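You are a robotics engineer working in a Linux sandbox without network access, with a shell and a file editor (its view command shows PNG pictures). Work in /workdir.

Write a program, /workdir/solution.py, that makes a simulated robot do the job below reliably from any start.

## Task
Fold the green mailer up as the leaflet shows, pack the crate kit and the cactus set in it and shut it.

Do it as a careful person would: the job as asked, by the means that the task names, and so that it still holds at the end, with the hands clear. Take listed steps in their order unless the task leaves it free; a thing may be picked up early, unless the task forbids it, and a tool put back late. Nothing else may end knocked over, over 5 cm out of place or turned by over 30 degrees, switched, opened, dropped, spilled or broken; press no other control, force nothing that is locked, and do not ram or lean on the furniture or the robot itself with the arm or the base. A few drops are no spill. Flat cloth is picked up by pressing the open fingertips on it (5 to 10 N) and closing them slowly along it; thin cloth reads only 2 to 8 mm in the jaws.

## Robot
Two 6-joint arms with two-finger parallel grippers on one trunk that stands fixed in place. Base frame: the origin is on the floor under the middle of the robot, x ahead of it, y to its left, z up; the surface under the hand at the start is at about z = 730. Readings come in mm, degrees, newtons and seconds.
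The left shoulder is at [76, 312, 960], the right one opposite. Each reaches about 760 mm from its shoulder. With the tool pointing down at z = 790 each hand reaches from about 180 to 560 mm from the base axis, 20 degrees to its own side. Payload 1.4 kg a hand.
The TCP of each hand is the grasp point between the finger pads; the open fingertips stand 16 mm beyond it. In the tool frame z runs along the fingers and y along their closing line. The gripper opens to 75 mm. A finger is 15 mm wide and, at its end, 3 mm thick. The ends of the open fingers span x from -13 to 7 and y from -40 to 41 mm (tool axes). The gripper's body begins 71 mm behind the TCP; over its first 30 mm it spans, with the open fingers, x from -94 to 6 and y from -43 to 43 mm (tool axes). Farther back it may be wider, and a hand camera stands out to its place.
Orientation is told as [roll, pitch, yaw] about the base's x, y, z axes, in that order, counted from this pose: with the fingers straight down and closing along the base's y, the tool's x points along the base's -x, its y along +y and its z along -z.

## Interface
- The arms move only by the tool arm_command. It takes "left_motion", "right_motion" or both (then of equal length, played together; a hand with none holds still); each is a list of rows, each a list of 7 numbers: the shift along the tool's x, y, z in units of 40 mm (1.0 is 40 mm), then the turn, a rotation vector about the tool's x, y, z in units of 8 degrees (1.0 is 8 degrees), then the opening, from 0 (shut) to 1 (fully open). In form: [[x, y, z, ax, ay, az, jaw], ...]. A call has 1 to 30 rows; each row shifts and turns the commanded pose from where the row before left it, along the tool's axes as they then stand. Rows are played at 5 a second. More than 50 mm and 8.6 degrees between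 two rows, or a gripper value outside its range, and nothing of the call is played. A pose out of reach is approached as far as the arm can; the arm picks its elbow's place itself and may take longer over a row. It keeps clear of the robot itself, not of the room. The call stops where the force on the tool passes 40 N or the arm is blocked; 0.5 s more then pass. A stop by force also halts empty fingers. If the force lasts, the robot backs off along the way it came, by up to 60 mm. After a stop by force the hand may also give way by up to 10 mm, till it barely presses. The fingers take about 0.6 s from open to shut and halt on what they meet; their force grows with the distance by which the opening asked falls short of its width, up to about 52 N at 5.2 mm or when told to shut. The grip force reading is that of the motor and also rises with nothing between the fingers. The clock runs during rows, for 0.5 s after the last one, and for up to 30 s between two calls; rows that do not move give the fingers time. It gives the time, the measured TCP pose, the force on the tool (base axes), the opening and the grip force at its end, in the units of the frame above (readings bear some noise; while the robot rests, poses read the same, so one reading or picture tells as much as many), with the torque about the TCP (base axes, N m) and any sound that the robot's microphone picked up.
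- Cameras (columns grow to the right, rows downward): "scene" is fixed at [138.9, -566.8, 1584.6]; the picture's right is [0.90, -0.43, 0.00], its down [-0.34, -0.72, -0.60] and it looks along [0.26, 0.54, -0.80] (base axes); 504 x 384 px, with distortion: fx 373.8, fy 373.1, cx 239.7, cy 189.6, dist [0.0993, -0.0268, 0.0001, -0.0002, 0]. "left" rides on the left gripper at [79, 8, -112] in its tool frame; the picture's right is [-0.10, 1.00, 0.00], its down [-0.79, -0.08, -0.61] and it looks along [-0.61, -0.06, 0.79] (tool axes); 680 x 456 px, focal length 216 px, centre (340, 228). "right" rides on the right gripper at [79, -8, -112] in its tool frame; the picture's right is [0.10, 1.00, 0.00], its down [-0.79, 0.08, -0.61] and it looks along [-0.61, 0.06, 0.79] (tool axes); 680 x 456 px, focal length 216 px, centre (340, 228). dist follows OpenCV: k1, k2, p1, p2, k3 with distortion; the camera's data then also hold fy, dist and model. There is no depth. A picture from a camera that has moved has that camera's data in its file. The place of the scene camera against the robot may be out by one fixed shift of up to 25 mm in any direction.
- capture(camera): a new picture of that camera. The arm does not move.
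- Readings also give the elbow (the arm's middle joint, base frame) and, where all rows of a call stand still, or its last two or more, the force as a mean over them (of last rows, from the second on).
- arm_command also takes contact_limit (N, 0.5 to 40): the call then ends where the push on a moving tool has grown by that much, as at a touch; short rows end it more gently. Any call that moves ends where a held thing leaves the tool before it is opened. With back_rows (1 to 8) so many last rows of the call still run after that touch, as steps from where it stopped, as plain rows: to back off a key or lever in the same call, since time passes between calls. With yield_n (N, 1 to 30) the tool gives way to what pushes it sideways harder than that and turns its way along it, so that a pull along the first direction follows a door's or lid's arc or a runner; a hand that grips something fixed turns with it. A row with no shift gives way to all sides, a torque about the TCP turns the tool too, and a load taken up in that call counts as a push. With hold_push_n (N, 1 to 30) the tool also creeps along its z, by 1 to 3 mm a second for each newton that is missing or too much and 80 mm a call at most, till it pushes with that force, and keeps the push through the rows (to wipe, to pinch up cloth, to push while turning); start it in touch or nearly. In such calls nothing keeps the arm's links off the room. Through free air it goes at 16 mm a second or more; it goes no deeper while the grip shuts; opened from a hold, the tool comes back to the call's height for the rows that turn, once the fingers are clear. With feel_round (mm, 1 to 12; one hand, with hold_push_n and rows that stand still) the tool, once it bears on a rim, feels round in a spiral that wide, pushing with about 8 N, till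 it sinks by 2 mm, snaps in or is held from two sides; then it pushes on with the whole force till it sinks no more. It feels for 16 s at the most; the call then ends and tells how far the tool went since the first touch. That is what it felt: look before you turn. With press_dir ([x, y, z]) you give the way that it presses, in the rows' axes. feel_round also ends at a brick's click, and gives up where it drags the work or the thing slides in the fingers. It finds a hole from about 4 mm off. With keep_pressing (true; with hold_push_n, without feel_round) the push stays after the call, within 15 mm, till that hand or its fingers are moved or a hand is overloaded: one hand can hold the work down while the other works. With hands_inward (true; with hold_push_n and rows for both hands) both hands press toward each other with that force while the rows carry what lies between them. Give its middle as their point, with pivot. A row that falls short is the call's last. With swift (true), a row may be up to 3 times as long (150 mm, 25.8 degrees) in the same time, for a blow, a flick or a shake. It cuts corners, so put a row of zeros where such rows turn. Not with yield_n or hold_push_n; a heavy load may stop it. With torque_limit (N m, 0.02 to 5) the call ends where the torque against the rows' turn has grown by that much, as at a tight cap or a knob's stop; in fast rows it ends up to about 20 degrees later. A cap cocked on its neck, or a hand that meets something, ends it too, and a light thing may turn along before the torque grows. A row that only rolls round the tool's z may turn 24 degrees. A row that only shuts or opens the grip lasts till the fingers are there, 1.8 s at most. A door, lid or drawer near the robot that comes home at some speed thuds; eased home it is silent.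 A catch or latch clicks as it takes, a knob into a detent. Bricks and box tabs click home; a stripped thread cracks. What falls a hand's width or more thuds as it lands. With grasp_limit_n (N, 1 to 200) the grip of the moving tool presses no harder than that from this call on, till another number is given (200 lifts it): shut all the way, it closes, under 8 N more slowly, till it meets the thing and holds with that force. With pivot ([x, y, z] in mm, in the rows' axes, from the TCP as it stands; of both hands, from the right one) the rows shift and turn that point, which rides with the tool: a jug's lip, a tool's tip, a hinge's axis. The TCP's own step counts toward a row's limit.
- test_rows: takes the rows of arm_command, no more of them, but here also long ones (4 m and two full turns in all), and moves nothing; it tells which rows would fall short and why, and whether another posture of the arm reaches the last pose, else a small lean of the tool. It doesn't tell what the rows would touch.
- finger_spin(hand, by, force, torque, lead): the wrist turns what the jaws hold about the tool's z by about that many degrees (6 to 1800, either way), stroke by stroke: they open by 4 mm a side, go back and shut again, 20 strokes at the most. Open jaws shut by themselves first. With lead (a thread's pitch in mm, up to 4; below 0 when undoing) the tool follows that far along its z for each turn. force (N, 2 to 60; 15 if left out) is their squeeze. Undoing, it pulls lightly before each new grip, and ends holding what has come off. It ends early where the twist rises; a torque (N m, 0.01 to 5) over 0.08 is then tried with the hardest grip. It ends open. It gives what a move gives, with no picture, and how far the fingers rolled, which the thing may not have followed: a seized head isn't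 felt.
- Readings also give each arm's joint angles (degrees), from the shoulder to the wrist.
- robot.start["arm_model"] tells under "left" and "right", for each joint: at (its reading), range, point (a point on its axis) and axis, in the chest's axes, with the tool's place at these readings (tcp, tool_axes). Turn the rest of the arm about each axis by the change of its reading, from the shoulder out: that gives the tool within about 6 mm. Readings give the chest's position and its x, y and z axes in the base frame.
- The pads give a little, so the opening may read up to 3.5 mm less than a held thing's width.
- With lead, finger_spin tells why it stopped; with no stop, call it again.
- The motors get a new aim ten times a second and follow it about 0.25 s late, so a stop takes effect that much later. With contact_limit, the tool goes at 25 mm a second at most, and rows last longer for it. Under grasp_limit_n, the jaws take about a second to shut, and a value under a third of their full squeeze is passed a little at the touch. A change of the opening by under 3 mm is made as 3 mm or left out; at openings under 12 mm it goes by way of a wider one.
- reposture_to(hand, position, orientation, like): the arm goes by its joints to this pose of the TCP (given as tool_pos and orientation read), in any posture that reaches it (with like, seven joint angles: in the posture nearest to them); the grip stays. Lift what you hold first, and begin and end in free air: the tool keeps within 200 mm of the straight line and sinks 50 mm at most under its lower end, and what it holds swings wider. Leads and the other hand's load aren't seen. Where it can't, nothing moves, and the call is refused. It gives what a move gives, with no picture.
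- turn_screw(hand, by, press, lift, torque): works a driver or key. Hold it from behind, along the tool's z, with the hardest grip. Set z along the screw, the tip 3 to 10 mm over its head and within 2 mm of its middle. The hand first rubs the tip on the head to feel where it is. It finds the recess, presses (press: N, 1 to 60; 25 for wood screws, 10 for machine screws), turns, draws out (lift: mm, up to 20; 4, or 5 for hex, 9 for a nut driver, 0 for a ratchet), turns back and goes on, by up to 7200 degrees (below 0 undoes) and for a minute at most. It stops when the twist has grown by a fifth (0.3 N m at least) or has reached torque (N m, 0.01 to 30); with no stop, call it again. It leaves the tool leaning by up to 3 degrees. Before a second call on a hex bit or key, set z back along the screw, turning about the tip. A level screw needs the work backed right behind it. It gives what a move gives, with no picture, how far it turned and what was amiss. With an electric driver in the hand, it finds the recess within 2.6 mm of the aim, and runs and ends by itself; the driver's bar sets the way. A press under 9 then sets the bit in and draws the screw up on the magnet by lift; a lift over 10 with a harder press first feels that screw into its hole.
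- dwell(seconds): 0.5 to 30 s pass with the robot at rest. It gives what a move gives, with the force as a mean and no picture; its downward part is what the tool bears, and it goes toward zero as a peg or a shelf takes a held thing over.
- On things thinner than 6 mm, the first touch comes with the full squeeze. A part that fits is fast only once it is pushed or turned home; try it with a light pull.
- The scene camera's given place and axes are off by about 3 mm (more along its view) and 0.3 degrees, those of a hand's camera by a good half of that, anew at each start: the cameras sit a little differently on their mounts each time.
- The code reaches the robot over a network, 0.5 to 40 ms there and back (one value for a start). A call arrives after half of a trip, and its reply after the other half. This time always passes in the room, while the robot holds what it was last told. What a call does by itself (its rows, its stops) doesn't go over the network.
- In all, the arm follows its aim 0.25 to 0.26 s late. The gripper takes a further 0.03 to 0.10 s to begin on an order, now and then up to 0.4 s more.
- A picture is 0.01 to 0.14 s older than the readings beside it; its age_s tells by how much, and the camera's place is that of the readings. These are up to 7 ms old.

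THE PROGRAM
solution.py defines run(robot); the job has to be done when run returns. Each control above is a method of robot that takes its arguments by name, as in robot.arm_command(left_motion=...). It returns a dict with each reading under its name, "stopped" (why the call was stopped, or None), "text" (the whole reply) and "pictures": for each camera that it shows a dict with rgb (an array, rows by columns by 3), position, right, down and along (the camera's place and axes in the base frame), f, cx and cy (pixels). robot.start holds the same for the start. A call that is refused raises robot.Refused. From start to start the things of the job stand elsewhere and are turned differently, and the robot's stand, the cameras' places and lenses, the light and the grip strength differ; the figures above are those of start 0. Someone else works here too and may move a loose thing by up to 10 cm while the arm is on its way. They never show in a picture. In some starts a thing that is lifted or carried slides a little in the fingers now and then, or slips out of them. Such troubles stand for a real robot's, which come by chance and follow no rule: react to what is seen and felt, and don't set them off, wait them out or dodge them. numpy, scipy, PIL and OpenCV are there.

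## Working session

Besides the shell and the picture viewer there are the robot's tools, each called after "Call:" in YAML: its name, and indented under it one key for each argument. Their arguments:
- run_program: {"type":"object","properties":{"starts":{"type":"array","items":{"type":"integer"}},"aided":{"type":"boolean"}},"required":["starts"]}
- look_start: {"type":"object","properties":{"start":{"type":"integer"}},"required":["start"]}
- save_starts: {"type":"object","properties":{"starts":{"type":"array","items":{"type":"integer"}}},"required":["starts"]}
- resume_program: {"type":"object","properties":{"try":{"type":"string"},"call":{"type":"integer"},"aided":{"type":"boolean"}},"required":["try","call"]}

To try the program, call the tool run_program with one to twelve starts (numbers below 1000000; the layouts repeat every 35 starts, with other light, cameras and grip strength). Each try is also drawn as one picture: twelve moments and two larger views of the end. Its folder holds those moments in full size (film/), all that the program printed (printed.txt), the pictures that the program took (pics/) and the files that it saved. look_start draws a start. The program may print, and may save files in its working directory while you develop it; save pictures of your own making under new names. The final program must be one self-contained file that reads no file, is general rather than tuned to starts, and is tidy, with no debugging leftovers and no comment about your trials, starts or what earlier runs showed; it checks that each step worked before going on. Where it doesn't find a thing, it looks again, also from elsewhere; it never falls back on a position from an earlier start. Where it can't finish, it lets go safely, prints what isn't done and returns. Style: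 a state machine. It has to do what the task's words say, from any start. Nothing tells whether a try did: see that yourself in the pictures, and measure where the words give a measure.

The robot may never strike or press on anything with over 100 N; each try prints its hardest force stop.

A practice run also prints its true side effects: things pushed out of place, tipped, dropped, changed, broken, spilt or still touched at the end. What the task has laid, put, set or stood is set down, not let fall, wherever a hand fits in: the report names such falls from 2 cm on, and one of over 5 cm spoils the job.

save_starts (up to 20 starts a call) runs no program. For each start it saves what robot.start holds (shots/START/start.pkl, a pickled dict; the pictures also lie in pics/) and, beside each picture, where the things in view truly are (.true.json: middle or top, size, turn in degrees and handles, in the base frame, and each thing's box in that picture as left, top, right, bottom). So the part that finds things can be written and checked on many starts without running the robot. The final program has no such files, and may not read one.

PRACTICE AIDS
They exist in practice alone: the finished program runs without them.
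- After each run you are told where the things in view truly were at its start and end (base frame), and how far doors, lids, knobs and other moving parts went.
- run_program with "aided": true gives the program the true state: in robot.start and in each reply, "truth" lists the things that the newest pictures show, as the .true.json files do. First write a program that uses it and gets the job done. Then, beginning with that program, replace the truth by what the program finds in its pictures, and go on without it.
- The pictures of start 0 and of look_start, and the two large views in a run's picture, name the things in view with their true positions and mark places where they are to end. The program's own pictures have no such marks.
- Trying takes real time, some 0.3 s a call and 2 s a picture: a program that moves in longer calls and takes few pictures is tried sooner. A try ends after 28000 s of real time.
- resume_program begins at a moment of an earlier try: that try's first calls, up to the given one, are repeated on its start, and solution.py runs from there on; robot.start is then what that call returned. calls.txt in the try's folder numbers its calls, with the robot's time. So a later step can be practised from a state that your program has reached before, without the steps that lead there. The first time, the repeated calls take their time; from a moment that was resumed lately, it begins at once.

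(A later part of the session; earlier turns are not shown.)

View /workdir/tmp/m1.png

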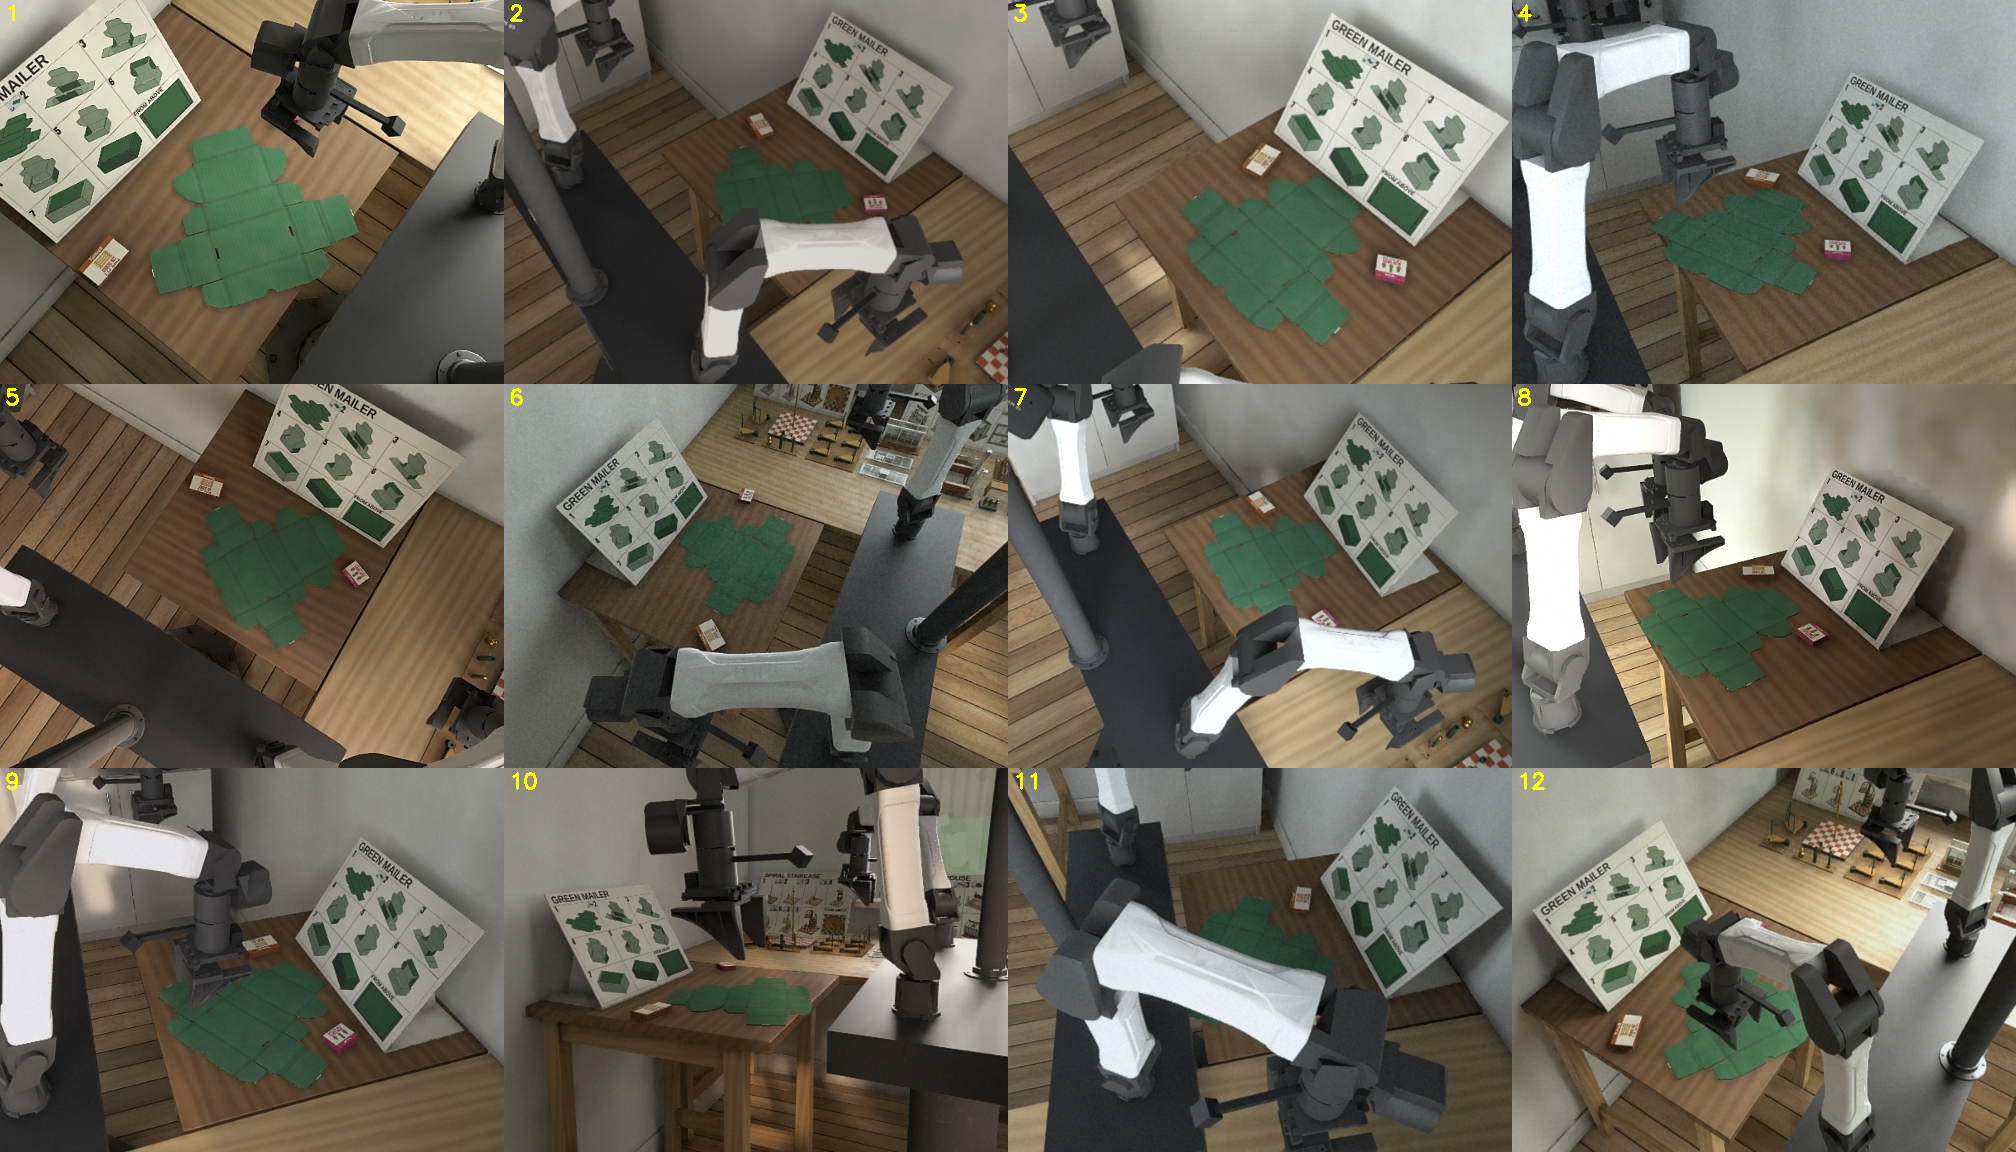

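View /workdir/tmp/m2.png

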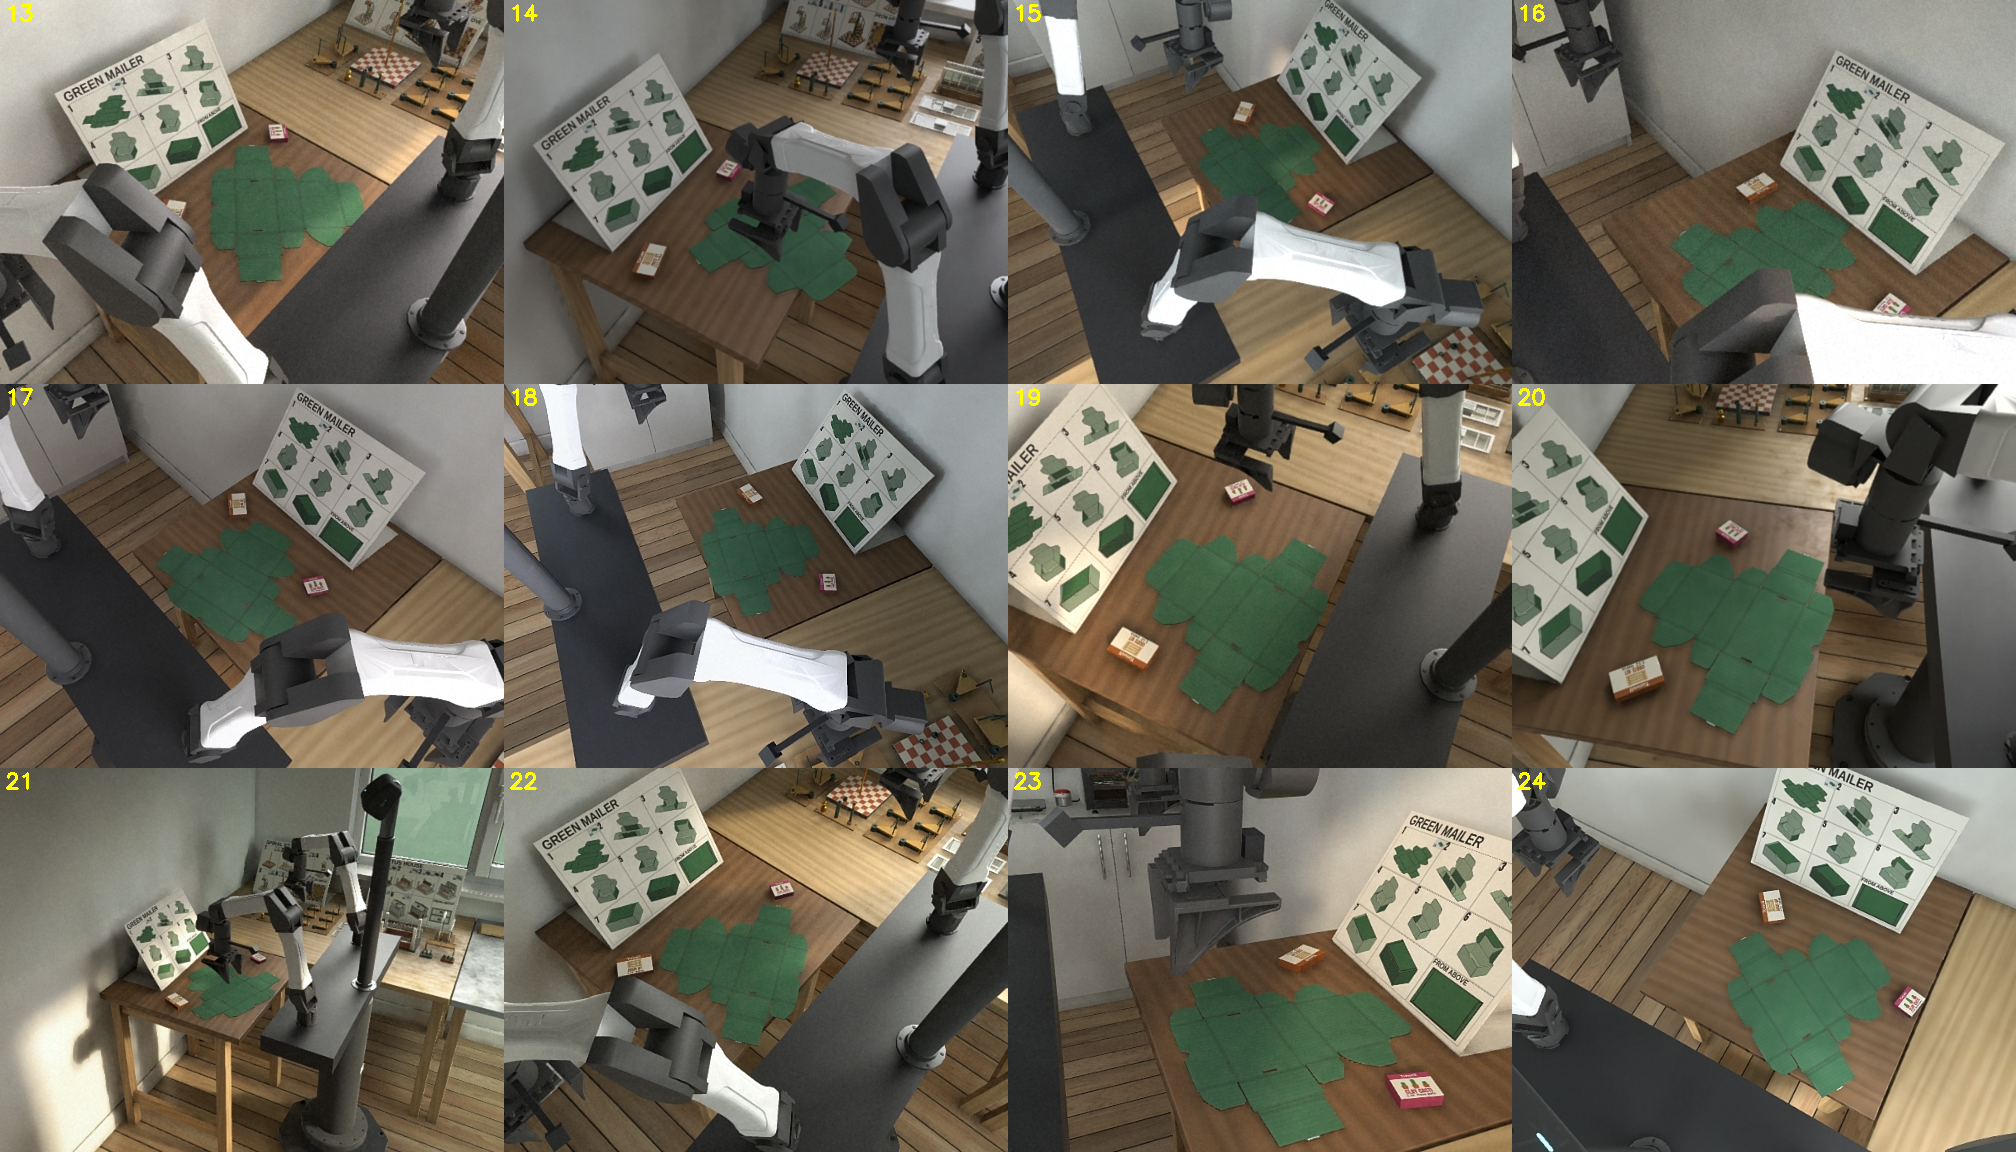

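```bash
cd /workdir; cat > tmp/lib0.py <<'E'
import numpy as np, cv2, pickle, json
def proj(cam,P):
    P=np.asarray(P,float)
    d=P-np.asarray(cam['position'])
    x=d@np.asarray(cam['right']);y=d@np.asarray(cam['down']);z=d@np.asarray(cam['along'])
    u=x/z;v=y/z
    if 'dist' in cam:
        k1,k2,p1,p2,k3=cam['dist']
        r2=u*u+v*v
        s=1+k1*r2+k2*r2**2+k3*r2**3
        u,v=u*s+2*p1*u*v+p2*(r2+2*u*u), v*s+p1*(r2+2*v*v)+2*p2*u*v
    return np.stack([u*cam['f']+cam['cx'],v*cam.get('fy',cam['f'])+cam['cy']],-1)
def ortho(cam,c,yaw,xr,yr,z,res):
    xs=np.arange(xr[0],xr[1],res);ys=np.arange(yr[1],yr[0],-res)
    X,Y=np.meshgrid(xs,ys)
    a=np.radians(yaw)
    P=np.stack([c[0]+X*np.cos(a)-Y*np.sin(a),c[1]+X*np.sin(a)+Y*np.cos(a),np.full(X.shape,z)],-1)
    uv=proj(cam,P).astype(np.float32)
    return cv2.remap(cam['rgb'],uv[...,0],uv[...,1],cv2.INTER_CUBIC)
E
python3 - <<'E'
import sys; sys.path.insert(0,'tmp')
from lib0 import *
s=pickle.load(open('shots/3/start.pkl','rb'))
im=s['pictures']['scene']['rgb'][:,:,::-1]
cv2.imwrite('tmp/a.png',cv2.resize(im[0:260,250:504],None,fx=4,fy=4,interpolation=cv2.INTER_CUBIC))
s=pickle.load(open('shots/20/start.pkl','rb'))
o=ortho(s['pictures']['scene'],[442,99],-106,(-240,240),(-150,300),732,0.5)
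cv2.imwrite('tmp/b.png',o[:,:,::-1])
E
```

```text
(no output)
```

View /workdir/tmp/a.png

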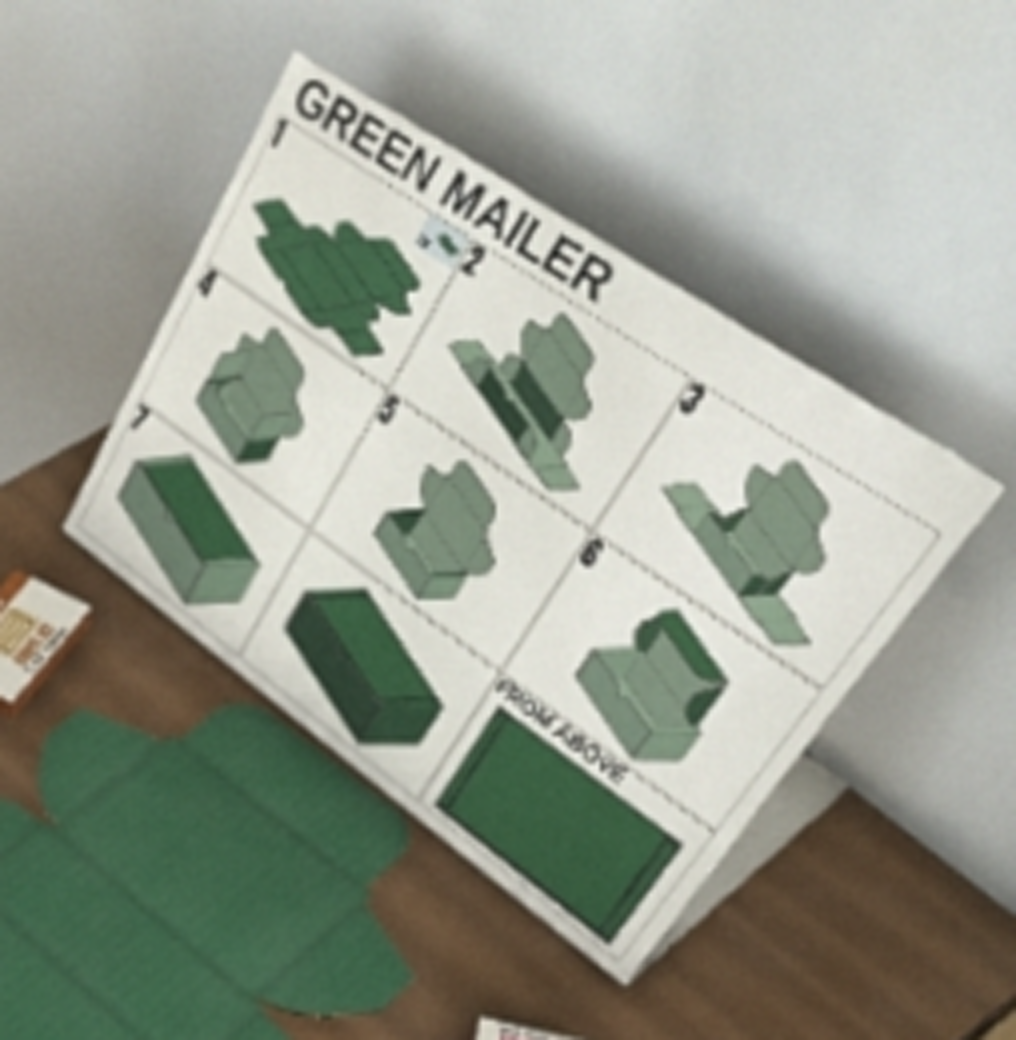

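View /workdir/tmp/b.png

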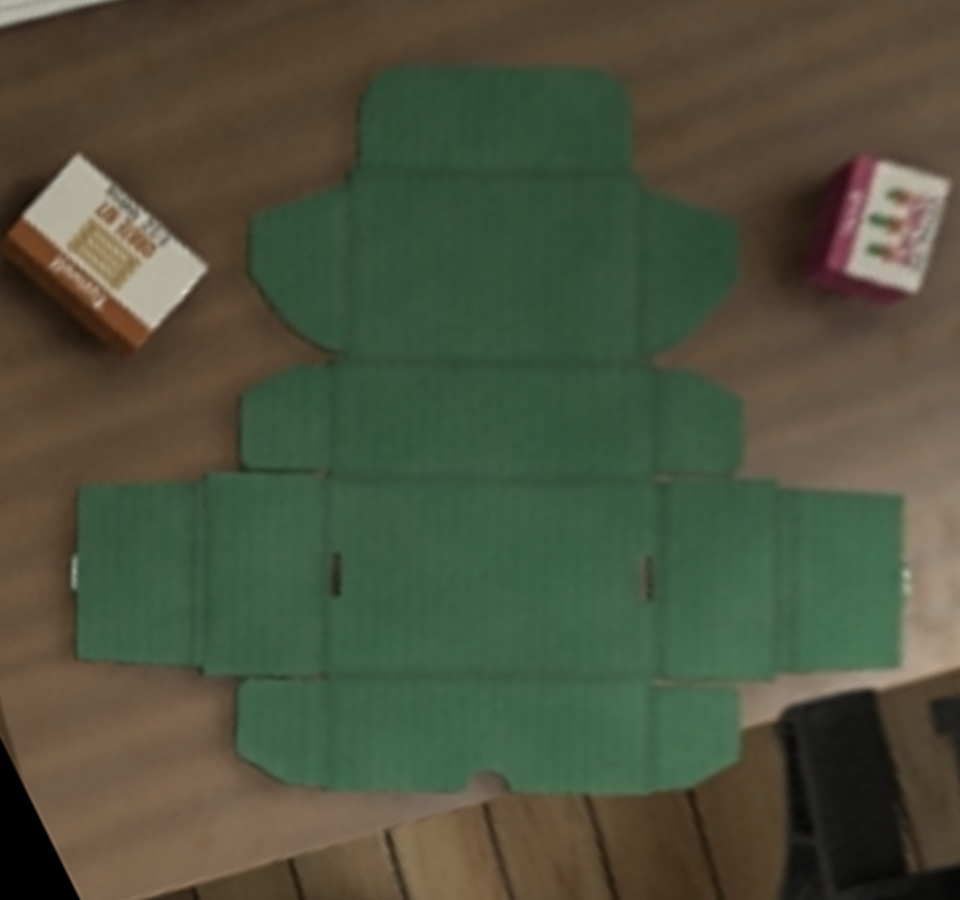

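```bash
cd /workdir; mkdir -p src; cat > src/base0.py <<'E'
import numpy as np, cv2, pickle, time, os
from scipy.spatial.transform import Rotation as Rot
np.set_printoptions(precision=1,suppress=True,linewidth=200)
R0=np.diag([-1.,1.,-1.])
def rpy(r,p,y): return Rot.from_euler('xyz',[r,p,y],degrees=True).as_matrix()@R0
def torpy(R): return Rot.from_matrix(R@R0).as_euler('xyz',degrees=True)
class Rob:
    def __init__(s,robot):
        s.r=robot; s.last=robot.start; s.log=[]
        s.cmd={h:s.meas(h) for h in('left','right')}
        s.jaw={h:s.last[h+'_finger_gap']/75 for h in('left','right')}
    def meas(s,h): return np.array(s.last[h+'_tool_pos'],float),rpy(*s.last[h+'_orientation'])
    def rows(s,h,p,R,jaw=None,step=30,ang=7,n=None):
        p0,Ra=s.cmd[h]; p=np.array(p,float)
        rv=Rot.from_matrix(Ra.T@R).as_rotvec()
        if n is None: n=int(max(1,np.ceil(np.linalg.norm(p-p0)/step),np.ceil(np.degrees(np.linalg.norm(rv))/ang)))
        if jaw is not None: s.jaw[h]=jaw
        out=[];Rc=Ra
        for k in range(n):
            out.append([*(Rc.T@(p-p0)/n/40),*(np.degrees(rv)/n/8),min(1,s.jaw[h])])
            Rc=Rc@Rot.from_rotvec(rv/n).as_matrix()
        s.cmd[h]=(p,R)
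        return [[float(x) for x in r] for r in out]
    def go(s,h,p,R,jaw=None,step=30,ang=7,n=None,hold=0,**kw):
        rows=s.rows(h,p,R,jaw,step,ang,n)+[[0,0,0,0,0,0,min(1,s.jaw[h])]]*hold
        for k in range(0,len(rows),30):
            s.last=s.r.arm_command(**{h+'_motion':rows[k:k+30]},**kw)
            s.log.append(s.last)
        s.show(h)
        return s.last
    def show(s,h):
        l=s.last;p,R=s.meas(h)
        print(h,'t',l['t'],'cmd',s.cmd[h][0],torpy(s.cmd[h][1]),'err',p-s.cmd[h][0],np.degrees(Rot.from_matrix(R@s.cmd[h][1].T).as_rotvec()),'F',l[h+'_wrist_force'],'gap',l[h+'_finger_gap'],l['stopped'],list(l.get('pictures',{})))
E
cat src/base0.py > solution.py; cat >> solution.py <<'E'
def run(robot):
    print(os.getcwd(), [a for a in dir(robot) if not a.startswith('_')])
    b=Rob(robot)
    t0=time.time()
    r=b.go('left',[400,100,900],rpy(0,0,0)); print(r['text']); print(r.keys()); print(time.time()-t0)
    c=robot.capture(camera='left'); print(c['text'],c.keys()); print(time.time()-t0)
    b.go('left',[450,30,880],rpy(0,30,0)); robot.capture(camera='left');robot.capture(camera='scene')
    b.go('left',[560,30,900],rpy(0,-10,-12)); robot.capture(camera='left')
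    b.go('left',[650,30,900],rpy(0,-30,-12)); robot.capture(camera='left')
    b.go('left',[400,200,900],rpy(0,0,-90)); robot.capture(camera='left')
    b.go('left',[400,150,800],rpy(0,0,-90),jaw=0,hold=3); robot.capture(camera='left')
    b.go('right',[400,-150,900],rpy(0,0,90),jaw=0); robot.capture(camera='right')
    b.go('right',[400,-50,800],rpy(0,0,90),jaw=0); robot.capture(camera='right');robot.capture(camera='left');robot.capture(camera='scene')
    print(robot.test_rows(left_motion=[[0,0,-2,0,0,0,1]]))
    pickle.dump(b.log,open('log.pkl','wb'))
E
```

```text
(no output)
```

Call:
run_program:
  starts: [0]
  aided: true

```text
start 0: the program ran to its end; ended at 17 s after 20 calls; force stops 0; side effects: none; picture: runs/003_start0/film.png
truly, at the start (base frame, mm): green mailer middle [398.0, 28.0, 731.0], turned -102.0 degrees; crate kit middle [585.0, 206.0, 738.0], turned -118.0 degrees; green mailer inside top [402.0, 27.0, 733.0], turned -102.0 degrees; cactus set middle [526.0, -179.0, 738.0], turned -158.0 degrees; stair tread middle [271.0, -570.0, 772.0], turned -180.0 degrees; stair tread middle [368.0, -570.0, 772.0], turned -180.0 degrees; newel post middle [470.0, -542.0, 769.0], turned 180.0 degrees; glazed roof panel middle [118.0, -560.0, 738.0], turned 180.0 degrees; stair tread middle [271.0, -662.0, 772.0], turned -180.0 degrees; stair tread middle [368.0, -662.0, 772.0], turned -180.0 degrees; pole sleeve middle [520.0, -542.0, 763.0], turned 180.0 degrees; green mailer left inner wall middle [434.0, 200.0, 731.0], turned to -0.0 degrees (shut 90.0, open 0.0); tiled stair base middle [520.0, -675.0, 839.0], turned 180.0 degrees; green mailer right inner wall middle [363.0, -145.0, 731.0], turned to -0.0 degrees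 (shut 90.0, open 0.0); green mailer left wall top middle [428.0, 169.0, 731.0], turned to -0.0 degrees (shut 90.0, open 0.0); green mailer right wall top middle [369.0, -114.0, 731.0], turned to -0.0 degrees (shut 90.0, open 0.0)
truly, at the end (base frame, mm): green mailer middle [398.0, 28.0, 731.0], turned -102.0 degrees; crate kit middle [585.0, 206.0, 738.0], turned -118.0 degrees; green mailer inside top [402.0, 27.0, 733.0], turned -102.0 degrees; cactus set middle [526.0, -179.0, 738.0], turned -158.0 degrees; green mailer left inner wall middle [434.0, 200.0, 731.0], turned to -0.0 degrees (shut 90.0, open 0.0); green mailer right outer wall middle [375.0, -83.0, 731.0], turned to -0.0 degrees (shut 90.0, open 0.0); green mailer left wall top middle [428.0, 169.0, 731.0], turned to -0.0 degrees (shut 90.0, open 0.0); green mailer right back ear middle [452.0, -87.0, 731.0], turned to 0.0 degrees (shut 90.0, open 0.0); green mailer left outer wall middle [421.0, 138.0, 731.0], turned to -0.0 degrees (shut 90.0, open 0.0); green mailer right wall top middle [369.0, -114.0, 731.0], turned to -0.0 degrees (shut 90.0, open 0.0); green mailer left front ear middle [345.0, 142.0, 731.0], turned to -0.0 degrees (shut 90.0, open 0.0); green mailer back wall middle [474.0, 12.0, 731.0], turned to -0.0 degrees (shut 90.0, open 0.0); green mailer right front ear middle [303.0, -56.0, 731.0], turned to -0.0 degrees (shut 90.0, open 0.0); green mailer right inner wall middle [363.0, -145.0, 731.0], turned to -0.0 degrees (shut 90.0, open 0.0); green mailer front wall middle [323.0, 43.0, 731.0], turned to 0.0 degrees (shut 90.0, open 0.0); green mailer left back ear middle [493.0, 111.0, 731.0], turned to 0.0 degrees (shut 90.0, open 0.0)
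truly, parts that move: green mailer left inner wall turns from 90 (shut) to 0 (open) degrees: -0 at the start, -0 to -0 on the way, -0 at the end; green mailer right inner wall turns from 90 (shut) to 0 (open) degrees: -0 at the start, -0 to -0 on the way, -0 at the end; green mailer left wall top turns from 90 (shut) to 0 (open) degrees: -0 at the start, -0 to -0 on the way, -0 at the end; green mailer right wall top turns from 90 (shut) to 0 (open) degrees: -0 at the start, -0 to -0 on the way, -0 at the end; green mailer left outer wall turns from 90 (shut) to 0 (open) degrees: -0 at the start, -0 to -0 on the way, -0 at the end; green mailer left front ear turns from 90 (shut) to 0 (open) degrees: -0 at the start, -0 to -0 on the way, -0 at the end; green mailer left back ear turns from 90 (shut) to 0 (open) degrees: 0 at the start, 0 to 0 on the way, 0 at the end; green mailer front wall turns from 90 (shut) to 0 (open) degrees: 0 at the start, 0 to 0 on the way, 0 at the end
: 'green mailer left inner wall', 'centre': [434.0, 200.0, 731.0], 'handles': [[438.0, 221.0, 731.0]], 'moves': 'turns', 'axis': [0.98, -0.2, 0.0], 'pivot': [429.0, 173.0, 731.0], 'now': -0.0, 'shut_open': [90.0, 0.0]}, {'name': 'green mailer right outer wall', 'centre': [375.0, -83.0, 731.0], 'moves': 'turns', 'axis': [-0.98, 0.2, 0.0], 'pivot': [381.0, -54.0, 731.0], 'now': -0.0, 'shut_open': [90.0, 0.0]}, {'name': 'green mailer left wall top', 'centre': [428.0, 169.0, 731.0], 'moves': 'turns', 'axis': [0.98, -0.2, 0.0], 'pivot': [427.0, 166.0, 731.0], 'now': -0.0, 'shut_open': [90.0, 0.0]}, {'name': 'green mailer right back ear', 'centre': [452.0, -87.0, 731.0], 'handles': [[445.0, -101.0, 731.0]], 'moves': 'turns', 'axis': [-0.98, 0.2, 0.0], 'pivot': [459.0, -67.0, 731.0], 'now': 0.0, 'shut_open':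 [90.0, 0.0]}, {'name': 'green mailer left outer wall', 'centre': [421.0, 138.0, 731.0], 'moves': 'turns', 'axis': [0.98, -0.2, 0.0], 'pivot': [415.0, 109.0, 731.0], 'now': -0.0, 'shut_open': [90.0, 0.0]}, {'name': 'green mailer right wall top', 'centre': [369.0, -114.0, 731.0], 'moves': 'turns', 'axis': [-0.98, 0.2, 0.0], 'pivot': [370.0, -111.0, 731.0], 'now': -0.0, 'shut_open': [90.0, 0.0]}, {'name': 'green mailer left front ear', 'centre': [345.0, 142.0, 731.0], 'handles': [[351.0, 156.0, 731.0]], 'moves': 'turns', 'axis': [0.98, -0.2, 0.0], 'pivot': [338.0, 122.0, 731.0], 'now': -0.0, 'shut_open': [90.0, 0.0]}, {'name': 'green mailer back wall', 'centre': [474.0, 12.0, 731.0], 'moves': 'turns', 'axis': [-0.2, -0.98, 0.0], 'pivot': [446.0, 18.0, 731.0], 'now': -0.0, 'shut_open': [90.0, 0.0]}, {'name': 'green mailer right front ear', 'centre': [303.0, -56.0, 731.0], 'handles': [[304.0, -72.0, 731.0]], 'moves': 'turns', 'axis': [-0.98, 0.2, 0.0], 'pivot': [306.0, -35.0, 731.0], 'now': -0.0, 'shut_open': [90.0, 0.0]}, {'name': 'green mailer right inner wall', 'centre': [363.0, -145.0, 731.0], 'handles': [[358.0, -166.0, 731.0]], 'moves': 'turns', 'axis': [-0.98, 0.2, 0.0], 'pivot': [368.0, -117.0, 731.0], 'now': -0.0, 'shut_open': [90.0, 0.0]}, {'name': 'green mailer front wall', 'centre': [323.0, 43.0, 731.0], 'moves': 'turns', 'axis': [0.2, 0.98, 0.0], 'pivot': [351.0, 37.0, 731.0], 'now': 0.0, 'shut_open': [90.0, 0.0]}, {'name': 'green mailer left back ear', 'centre': [493.0, 111.0, 731.0], 'handles': [[493.0, 127.0, 731.0]], 'moves': 'turns', 'axis': [0.98, -0.2, 0.0], 'pivot': [491.0, 90.0, 731.0], 'now': 0.0, 'shut_open': [90.0, 0.0]}], 'pictures': {}}
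```

```bash
cd /workdir; ls -R runs/003_start0 | head -80; cut -c1-400 runs/003_start0/printed.txt | head -90; cat runs/003_start0/calls.txt | cut -c1-200
```

```text
runs/003_start0:
calls.txt
film
film.png
log.pkl
pics
printed.txt
solution.py

runs/003_start0/film:
00_0s.png
01_0s.png
02_4s.png
03_4s.png
04_10s.png
05_10s.png
06_15s.png
07_15s.png
08_17s.png
09_17s.png
10_17s.png
11_17s.png

runs/003_start0/pics:
000_left.json
000_left.png
000_right.json
000_right.png
000_scene.json
000_scene.png
002_left.json
002_left.png
004_left.json
004_left.png
005_scene.json
005_scene.png
007_left.json
007_left.png
009_left.json
009_left.png
012_left.json
012_left.png
014_left.json
014_left.png
017_right.json
017_right.png
019_right.json
019_right.png
020_left.json
020_left.png
021_scene.json
021_scene.png
/workdir/runs/003_start0 ['Refused', 'start']
left t 3.5 cmd [400. 100. 900.] [0. 0. 0.] err [-0.9  0.1  3.8] [-0.4 -0.1 -0. ] F [-3.6, 2.0, -0.3] gap 74.9 None []
t: 3.5
left_tool_pos: [399.1, 100.1, 903.8]
left_orientation: [-0.4, -0.1, 0.0]
left_wrist_force: [-3.6, 2.0, -0.3]
left_ft_torque: [-0.05, 0.03, -0.06]
left_finger_gap: 74.9
left_grasp_force: 0.1
left_joint angles: [27.4, 37.3, 0.0, 72.4, 70.1, 89.6, 27.4]
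left_elbow: [219.9, 217.0, 1169.9]
right_tool_pos: [270.8, -454.1, 985.4]
right_orientation: [-0.6, 0.1, -0.2]
right_wrist_force: [1.1, 0.0, 0.0]
right_ft_torque: [0.0, 0.0, -0.02]
right_finger_gap: 74.9
right_grasp_force: 0.2
right_joint angles: [-30.8, 5.4, 0.0, 97.8, 76.6, 90.5, -30.6]
right_elbow: [98.2, -323.0, 1223.0]
left joints allow a turn about the tool's z of: [150.0, -90.0]
chest position: [0.2, -0.0, 959.9]
chest axes: [[1.0, 0.0, 0.0], [0.0, 1.0, 0.0], [0.0, 0.0, 1.0]]
dict_keys(['stopped', 'text', 't', 'left_tool_pos', 'left_orientation', 'left_wrist_force', 'left_ft_torque', 'left_finger_gap', 'left_grasp_force', 'left_joint angles', 'left_elbow', 'right_tool_pos', 'right_orientation', 'right_wrist_force', 'right_ft_torque', 'right_finger_gap', 'right_grasp_force', 'right_joint angles', 'right_elbow', "left joints allow a turn about the tool's z of", 'chest po
3.599777936935425
taken dict_keys(['stopped', 'text', 'taken', 'truth', 'pictures'])
4.631954908370972
left t 4.5 cmd [450.  30. 880.] [ 0. 30.  0.] err [-27.4  47.   15.7] [ -1.  -23.    0.3] F [-5.8, 2.6, -1.5] gap 74.9 None []
left t 6.2 cmd [560.  30. 900.] [  0. -10. -12.] err [-48.2  47.2  45.9] [ -0.2 -20.    0.2] F [2.7, -0.9, -0.3] gap 74.9 None []
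left t 7.4 cmd [650.  30. 900.] [  0. -30. -12.] err [-53.3  46.3  84.4] [ -0.3 -20.7   0.1] F [1.9, -1.4, 0.9] gap 74.9 None []
left t 10.3 cmd [400. 200. 900.] [  0.   0. -90.] err [-38.4  46.4  -6.3] [ -0.4 -20.7  -0.1] F [2.2, -1.5, -0.5] gap 74.9 None []
left t 12.2 cmd [400. 150. 800.] [  0.   0. -90.] err [-5.8 49.3  2.2] [ -0.3 -20.7  -0.1] F [-0.5, 0.8, 0.5] gap 0.0 None []
right t 15.4 cmd [ 400. -150.  900.] [ 0.  0. 90.] err [-2.3 -3.1  2.2] [ 0.3  0.3 -0.6] F [-2.2, -1.5, -0.2] gap 0.0 None []
right t 16.9 cmd [400. -50. 800.] [ 0.  0. 90.] err [ 1.3 -1.9  1.6] [ 0.4  0.3 -0.1] F [-2.4, -3.3, 0.4] gap 0.0 None []
{'stopped': None, 'text': 'every row is in reach', 'every row is in reach': '', 'truth': [{'name': 'green mailer', 'centre': [398.0, 28.0, 731.0], 'size': [166.0, 97.0, 3.0], 'yaw': -102.0, 'tilt': 0, 'foot_top_z': [730.0, 733.0]}, {'name': 'crate kit', 'centre': [585.0, 206.0, 738.0], 'size': [84.0, 52.0, 17.0], 'yaw': -118.0, 'tilt': 0, 'foot_top_z': [730.0, 747.0]}, {'name': 'green mailer insid
1 3.5 s arm_command
2 3.5 s capture
3 4.5 s arm_command
4 4.5 s capture
5 4.5 s capture
6 6.2 s arm_command
7 6.2 s capture
8 7.4 s arm_command
9 7.4 s capture
10 10.3 s arm_command
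11 10.3 s capture
12 12.2 s arm_command
13 12.2 s capture
14 15.4 s arm_command
15 15.4 s capture
16 16.9 s arm_command
17 16.9 s capture
18 16.9 s capture
19 17.0 s capture
20 17.0 s test_rows
```

View /workdir/runs/003_start0/film.png

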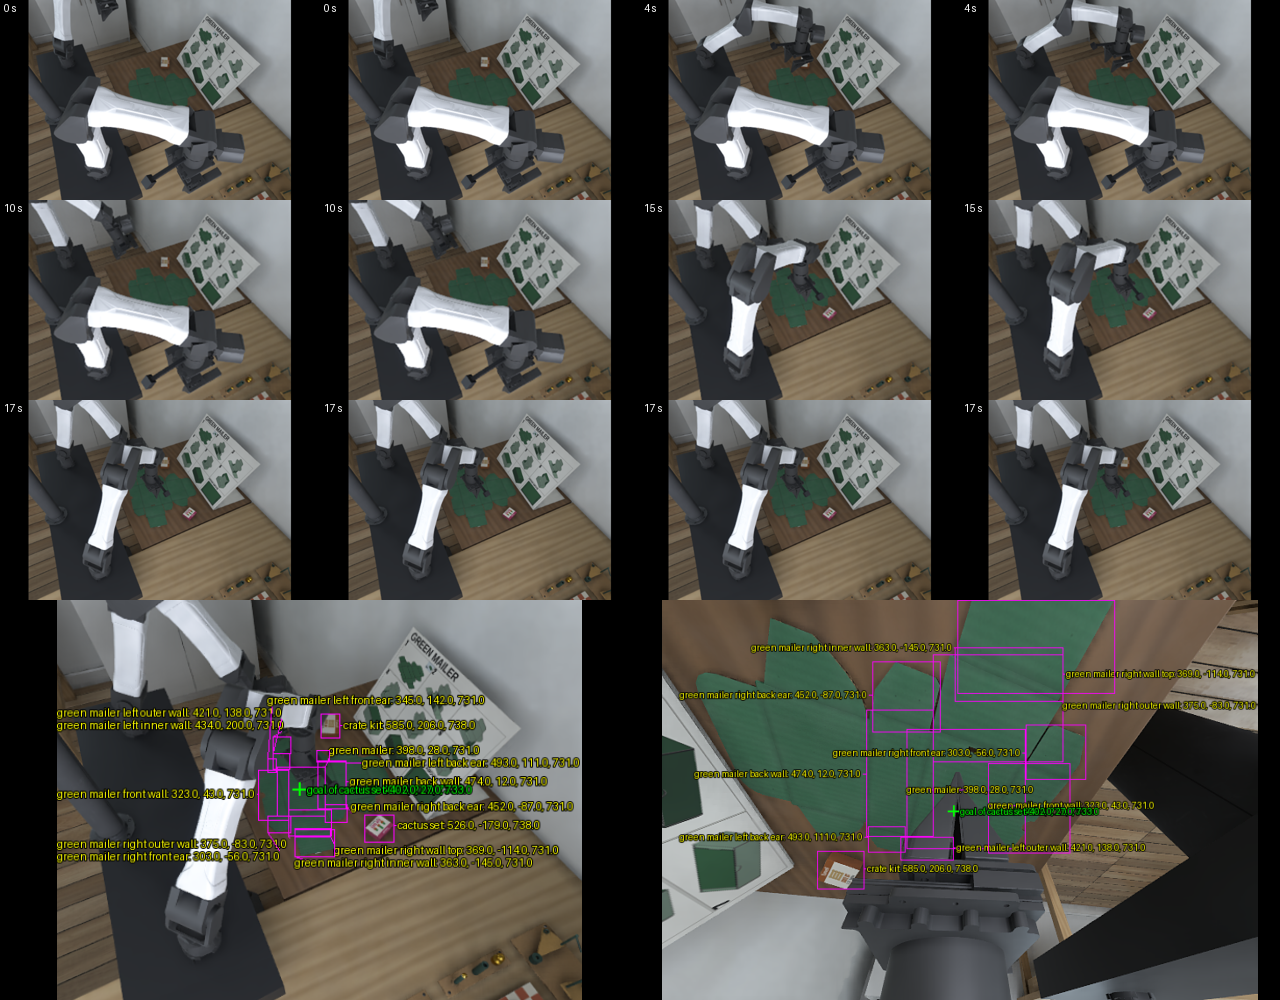

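```bash
cd /workdir; python3 - <<'E'
import pickle,cv2,numpy as np
L=pickle.load(open('runs/003_start0/log.pkl','rb'))
print([l for l in L[1]['text'].split('\n') if not l.startswith('right') and not l.startswith('chest')]); print([k for k in L[1] if k not in L[0]])
ims=[cv2.imread(f'runs/003_start0/pics/{n}.png') for n in ['002_left','007_left','009_left','014_left','017_right','020_left']]
ims=[im[::-1,::-1] for im in ims]
cv2.imwrite('tmp/a.png',np.vstack([np.hstack(ims[k:k+2]) for k in (0,2,4)]))
E
```

```text
['t: 4.5', 'left_tool_pos: [422.6, 77.0, 895.7]', 'left_orientation: [-1.0, 7.0, 0.0]', 'left_wrist_force: [-5.8, 2.6, -1.5]', 'left_ft_torque: [-0.05, -0.12, 0.01]', 'left_finger_gap: 74.9', 'left_grasp_force: 0.1', 'left_joint angles: [27.3, 54.7, 0.0, 45.3, 85.7, 85.9, 27.2]', 'left_elbow: [269.0, 192.0, 1112.0]', 'left hand out of reach, approached as far as the arm can: row 2 (row 2: joint 4 at its end (1 is at the shoulder); short by 8.0 mm and 3.0 degrees)', "left joints allow a turn about the tool's z of: [10.0, -90.0]"]
['left hand out of reach, approached as far as the arm can']
```

View /workdir/tmp/a.png

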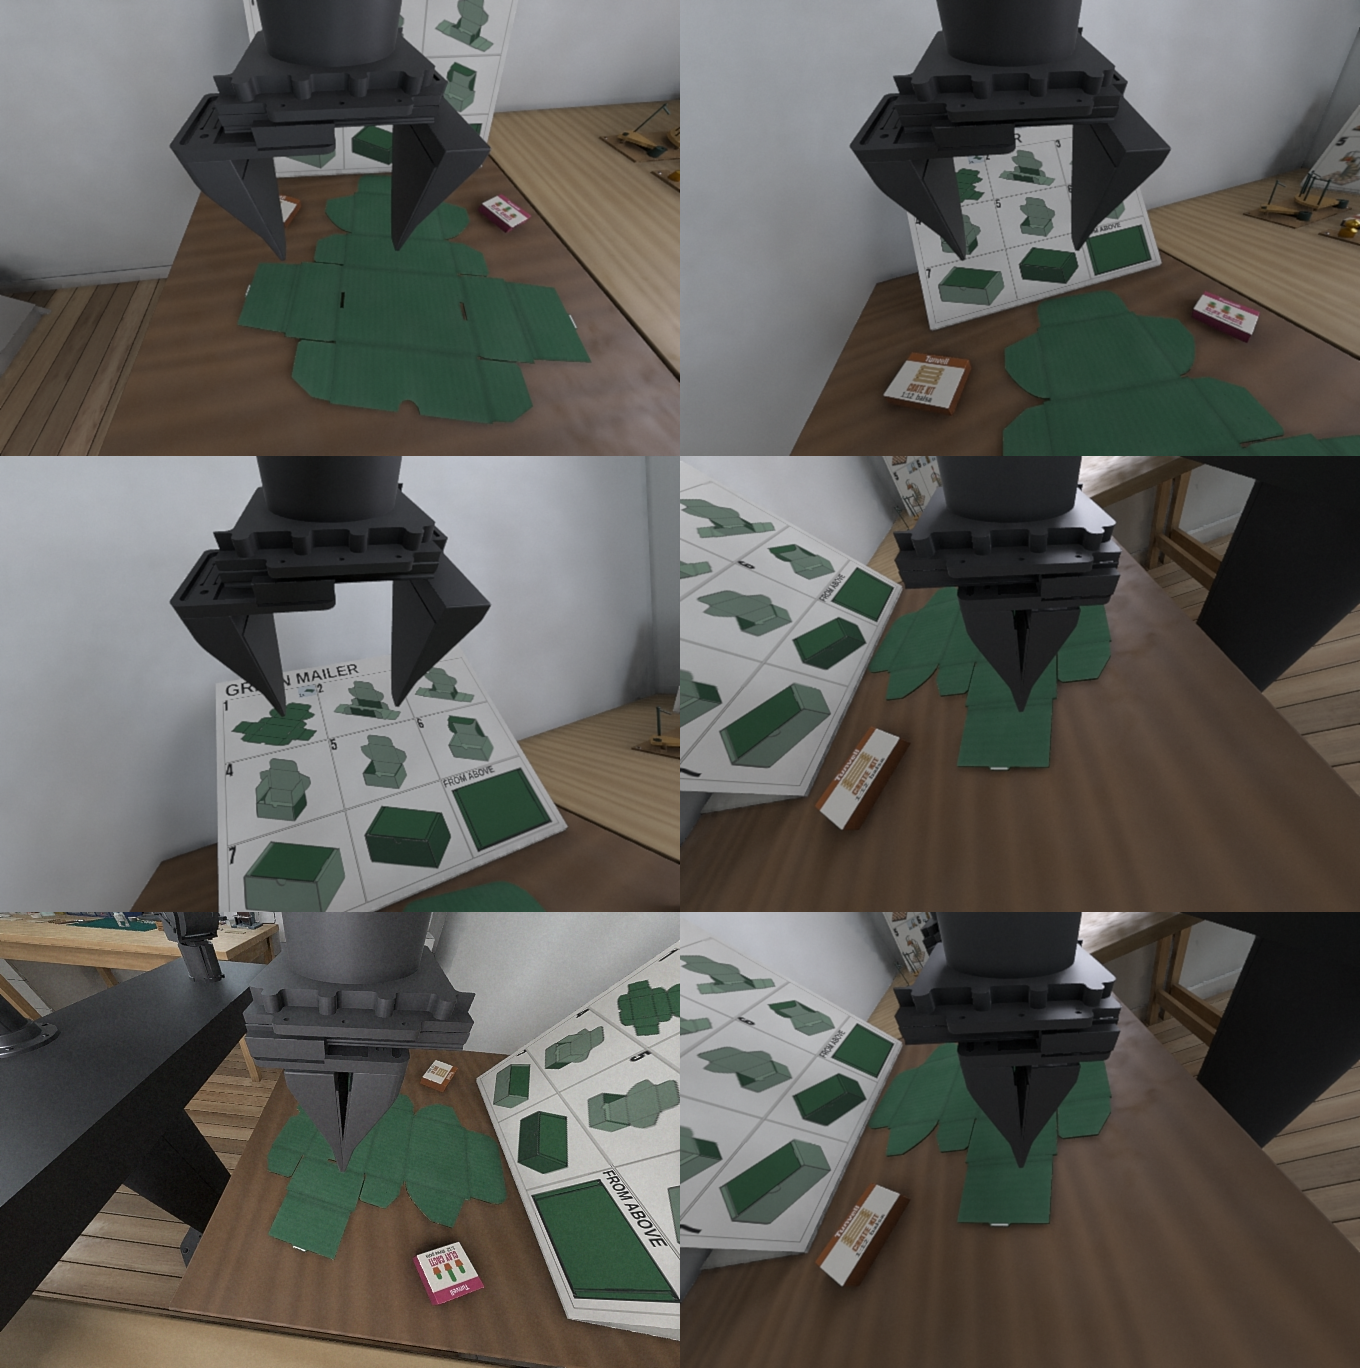

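```bash
cd /workdir; cat > src/kin0.py <<'E'
def rotv(v):
    a=np.sqrt(v[0]*v[0]+v[1]*v[1]+v[2]*v[2])
    if a<1e-12: return np.eye(3)
    x,y,z=v[0]/a,v[1]/a,v[2]/a; c,s=np.cos(a),np.sin(a); C=1-c
    return np.array([[c+x*x*C,x*y*C-z*s,x*z*C+y*s],[y*x*C+z*s,c+y*y*C,y*z*C-x*s],[z*x*C-y*s,z*y*C+x*s,c+z*z*C]])
def logm(R): return cv2.Rodrigues(R)[0].ravel()
J=[0,1,3,4,5,6]
class Kin:
    def __init__(s,start,h):
        m=start['arm_model'][h]; c=np.array(start['chest position'])
        s.q0=np.array(m['at'])[J]; s.rng=np.array(m['range'])[J]
        s.pt=np.array(m['point'])[J]+c; s.ax=np.array(m['axis'])[J]; s.ax/=np.linalg.norm(s.ax,axis=1)[:,None]
        s.p=np.array(m['tcp'])+c
        u,_,vt=np.linalg.svd(np.array(m['tool_axes']).T); s.R=u@vt
    def chain(s,q):
        R=np.eye(3);t=np.zeros(3);pts=[];axs=[]
        for i in range(6):
            pts.append(R@s.pt[i]+t);axs.append(R@s.ax[i])
            Ri=rotv(s.ax[i]*np.radians(q[i]-s.q0[i]))
            t=t+R@(s.pt[i]-Ri@s.pt[i]);R=R@Ri
        return R@s.p+t,R@s.R,np.array(pts),np.array(axs)
    def fk(s,q): return s.chain(q)[:2]
    def ik(s,p,R,q=None,it=40):
        q=np.array(s.q0 if q is None else q,float)
        for _ in range(it):
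            pc,Rc,pts,axs=s.chain(q)
            e=np.r_[p-pc,200*logm(R@Rc.T)]
            if np.abs(e).max()<0.02: break
            Jm=np.vstack([np.cross(axs,pc-pts).T,200*axs.T])
            d=np.degrees(np.linalg.solve(Jm.T@Jm+25*np.eye(6),Jm.T@e))
            q=q+d*min(1,25/np.abs(d).max())
        return q,np.abs(e).max()
    def margin(s,q): return min((q-s.rng[:,0]).min(),(s.rng[:,1]-q).min())
E
cat src/base0.py src/kin0.py > tmp/k.py; python3 - <<'E'
import sys; sys.path.insert(0,'tmp')
from k import *
st=pickle.load(open('shots/0/start.pkl','rb'))
L=pickle.load(open('runs/003_start0/log.pkl','rb'))
K={h:Kin(st,h) for h in('left','right')}
for l in L:
    for h in K:
        p,R=K[h].fk(np.array(l[h+'_joint angles'])[J])
        print(h,p-l[h+'_tool_pos'],np.degrees(logm(R@rpy(*l[h+'_orientation']).T)),end=' ')
    print()
k=K['left']
print(k.chain(np.array([0,0,90,0,90,0.])))
# max inward tilt
for z in (745,790,850):
  for r in (200,250,300,350,400,450,500,550,600,650):
    ok=[]
    for t in range(-100,61,5):
        q,e=k.ik(np.array([60+r,300,z]),rpy(0,t,0),[0,40,70,50,90,0])
        if e<0.5 and k.margin(q)>0: ok.append(t)
    print(z,r,(min(ok),max(ok)) if ok else None,end='; ')
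  print()
E
```

```text
left [-0.2  0.2 -0.3] [-0.   0.1 -0. ] right [ 0.5  0.5 -0.4] [ 0.1 -0.   0. ] 
left [ 0.1 -0.1 -0.1] [-0.  -0.1  0. ] right [ 0.3  0.1 -0.3] [ 0.1 -0.  -0.1] 
left [ 0.5 -0.2  0. ] [-0.  -0.   0.1] right [ 0.5  0.4 -0.3] [ 0.1 -0.   0. ] 
left [-0.1 -0.5 -0.3] [-0.   0.  -0.1] right [ 0.5  0.5 -0.3] [ 0.1 -0.   0. ] 
left [ 0.1  0.1 -0.3] [-0.1  0.   0. ] right [ 0.5  0.5 -0.3] [ 0.1 -0.   0. ] 
left [-0.  -0.1 -0.3] [ 0.   0.1 -0.1] right [ 0.5  0.5 -0.3] [ 0.1 -0.   0. ] 
left [-0.2 -0.  -0.3] [ 0.   0.1 -0.1] right [-0.2 -0.1 -0.3] [-0.1  0.1  0. ] 
left [ 0.4 -0.4  0.1] [-0.  -0.  -0.1] right [-0.2 -0.  -0.4] [-0.  0.  0.] 
(array([ 565.6,  300. , 1239.8]), array([[ 0.,  0.,  1.],
       [-0.,  1., -0.],
       [-1., -0.,  0.]]), array([[  60.2,  300. ,  919. ],
       [  80.2,  300. ,  959.9],
       [  80.2,  300. , 1223.9],
       [ 325.3,  300. , 1283.9],
       [ 399.2,  299.9, 1323.3],
       [ 434.6,  300. , 1283.7]]), array([[ 0.,  0., -1.],
       [ 0.,  1.,  0.],
       [ 0.,  1., -0.],
       [ 0.,  1., -0.],
       [-0.,  0.,  1.],
       [-1.,  0., -0.]]))
745 200 (-30, 60); 745 250 (-45, 50); 745 300 (-55, 40); 745 350 (-60, 30); 745 400 (-65, 20); 745 450 (-70, 10); 745 500 (-75, -5); 745 550 (-85, -15); 745 600 (-90, -30); 745 650 (-100, -40); 
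790 200 (-35, 60); 790 250 (-45, 45); 790 300 (-60, 35); 790 350 (-65, 25); 790 400 (-70, 15); 790 450 (-75, 5); 790 500 (-80, -5); 790 550 (-85, -15); 790 600 (-90, -30); 790 650 (-100, -40); 
850 200 (-45, 50); 850 250 (-55, 40); 850 300 (-65, 30); 850 350 (-75, 20); 850 400 (-75, 10); 850 450 (-80, 5); 850 500 (-85, -10); 850 550 (-90, -20); 850 600 (-95, -30); 850 650 (-100, -45); 
```

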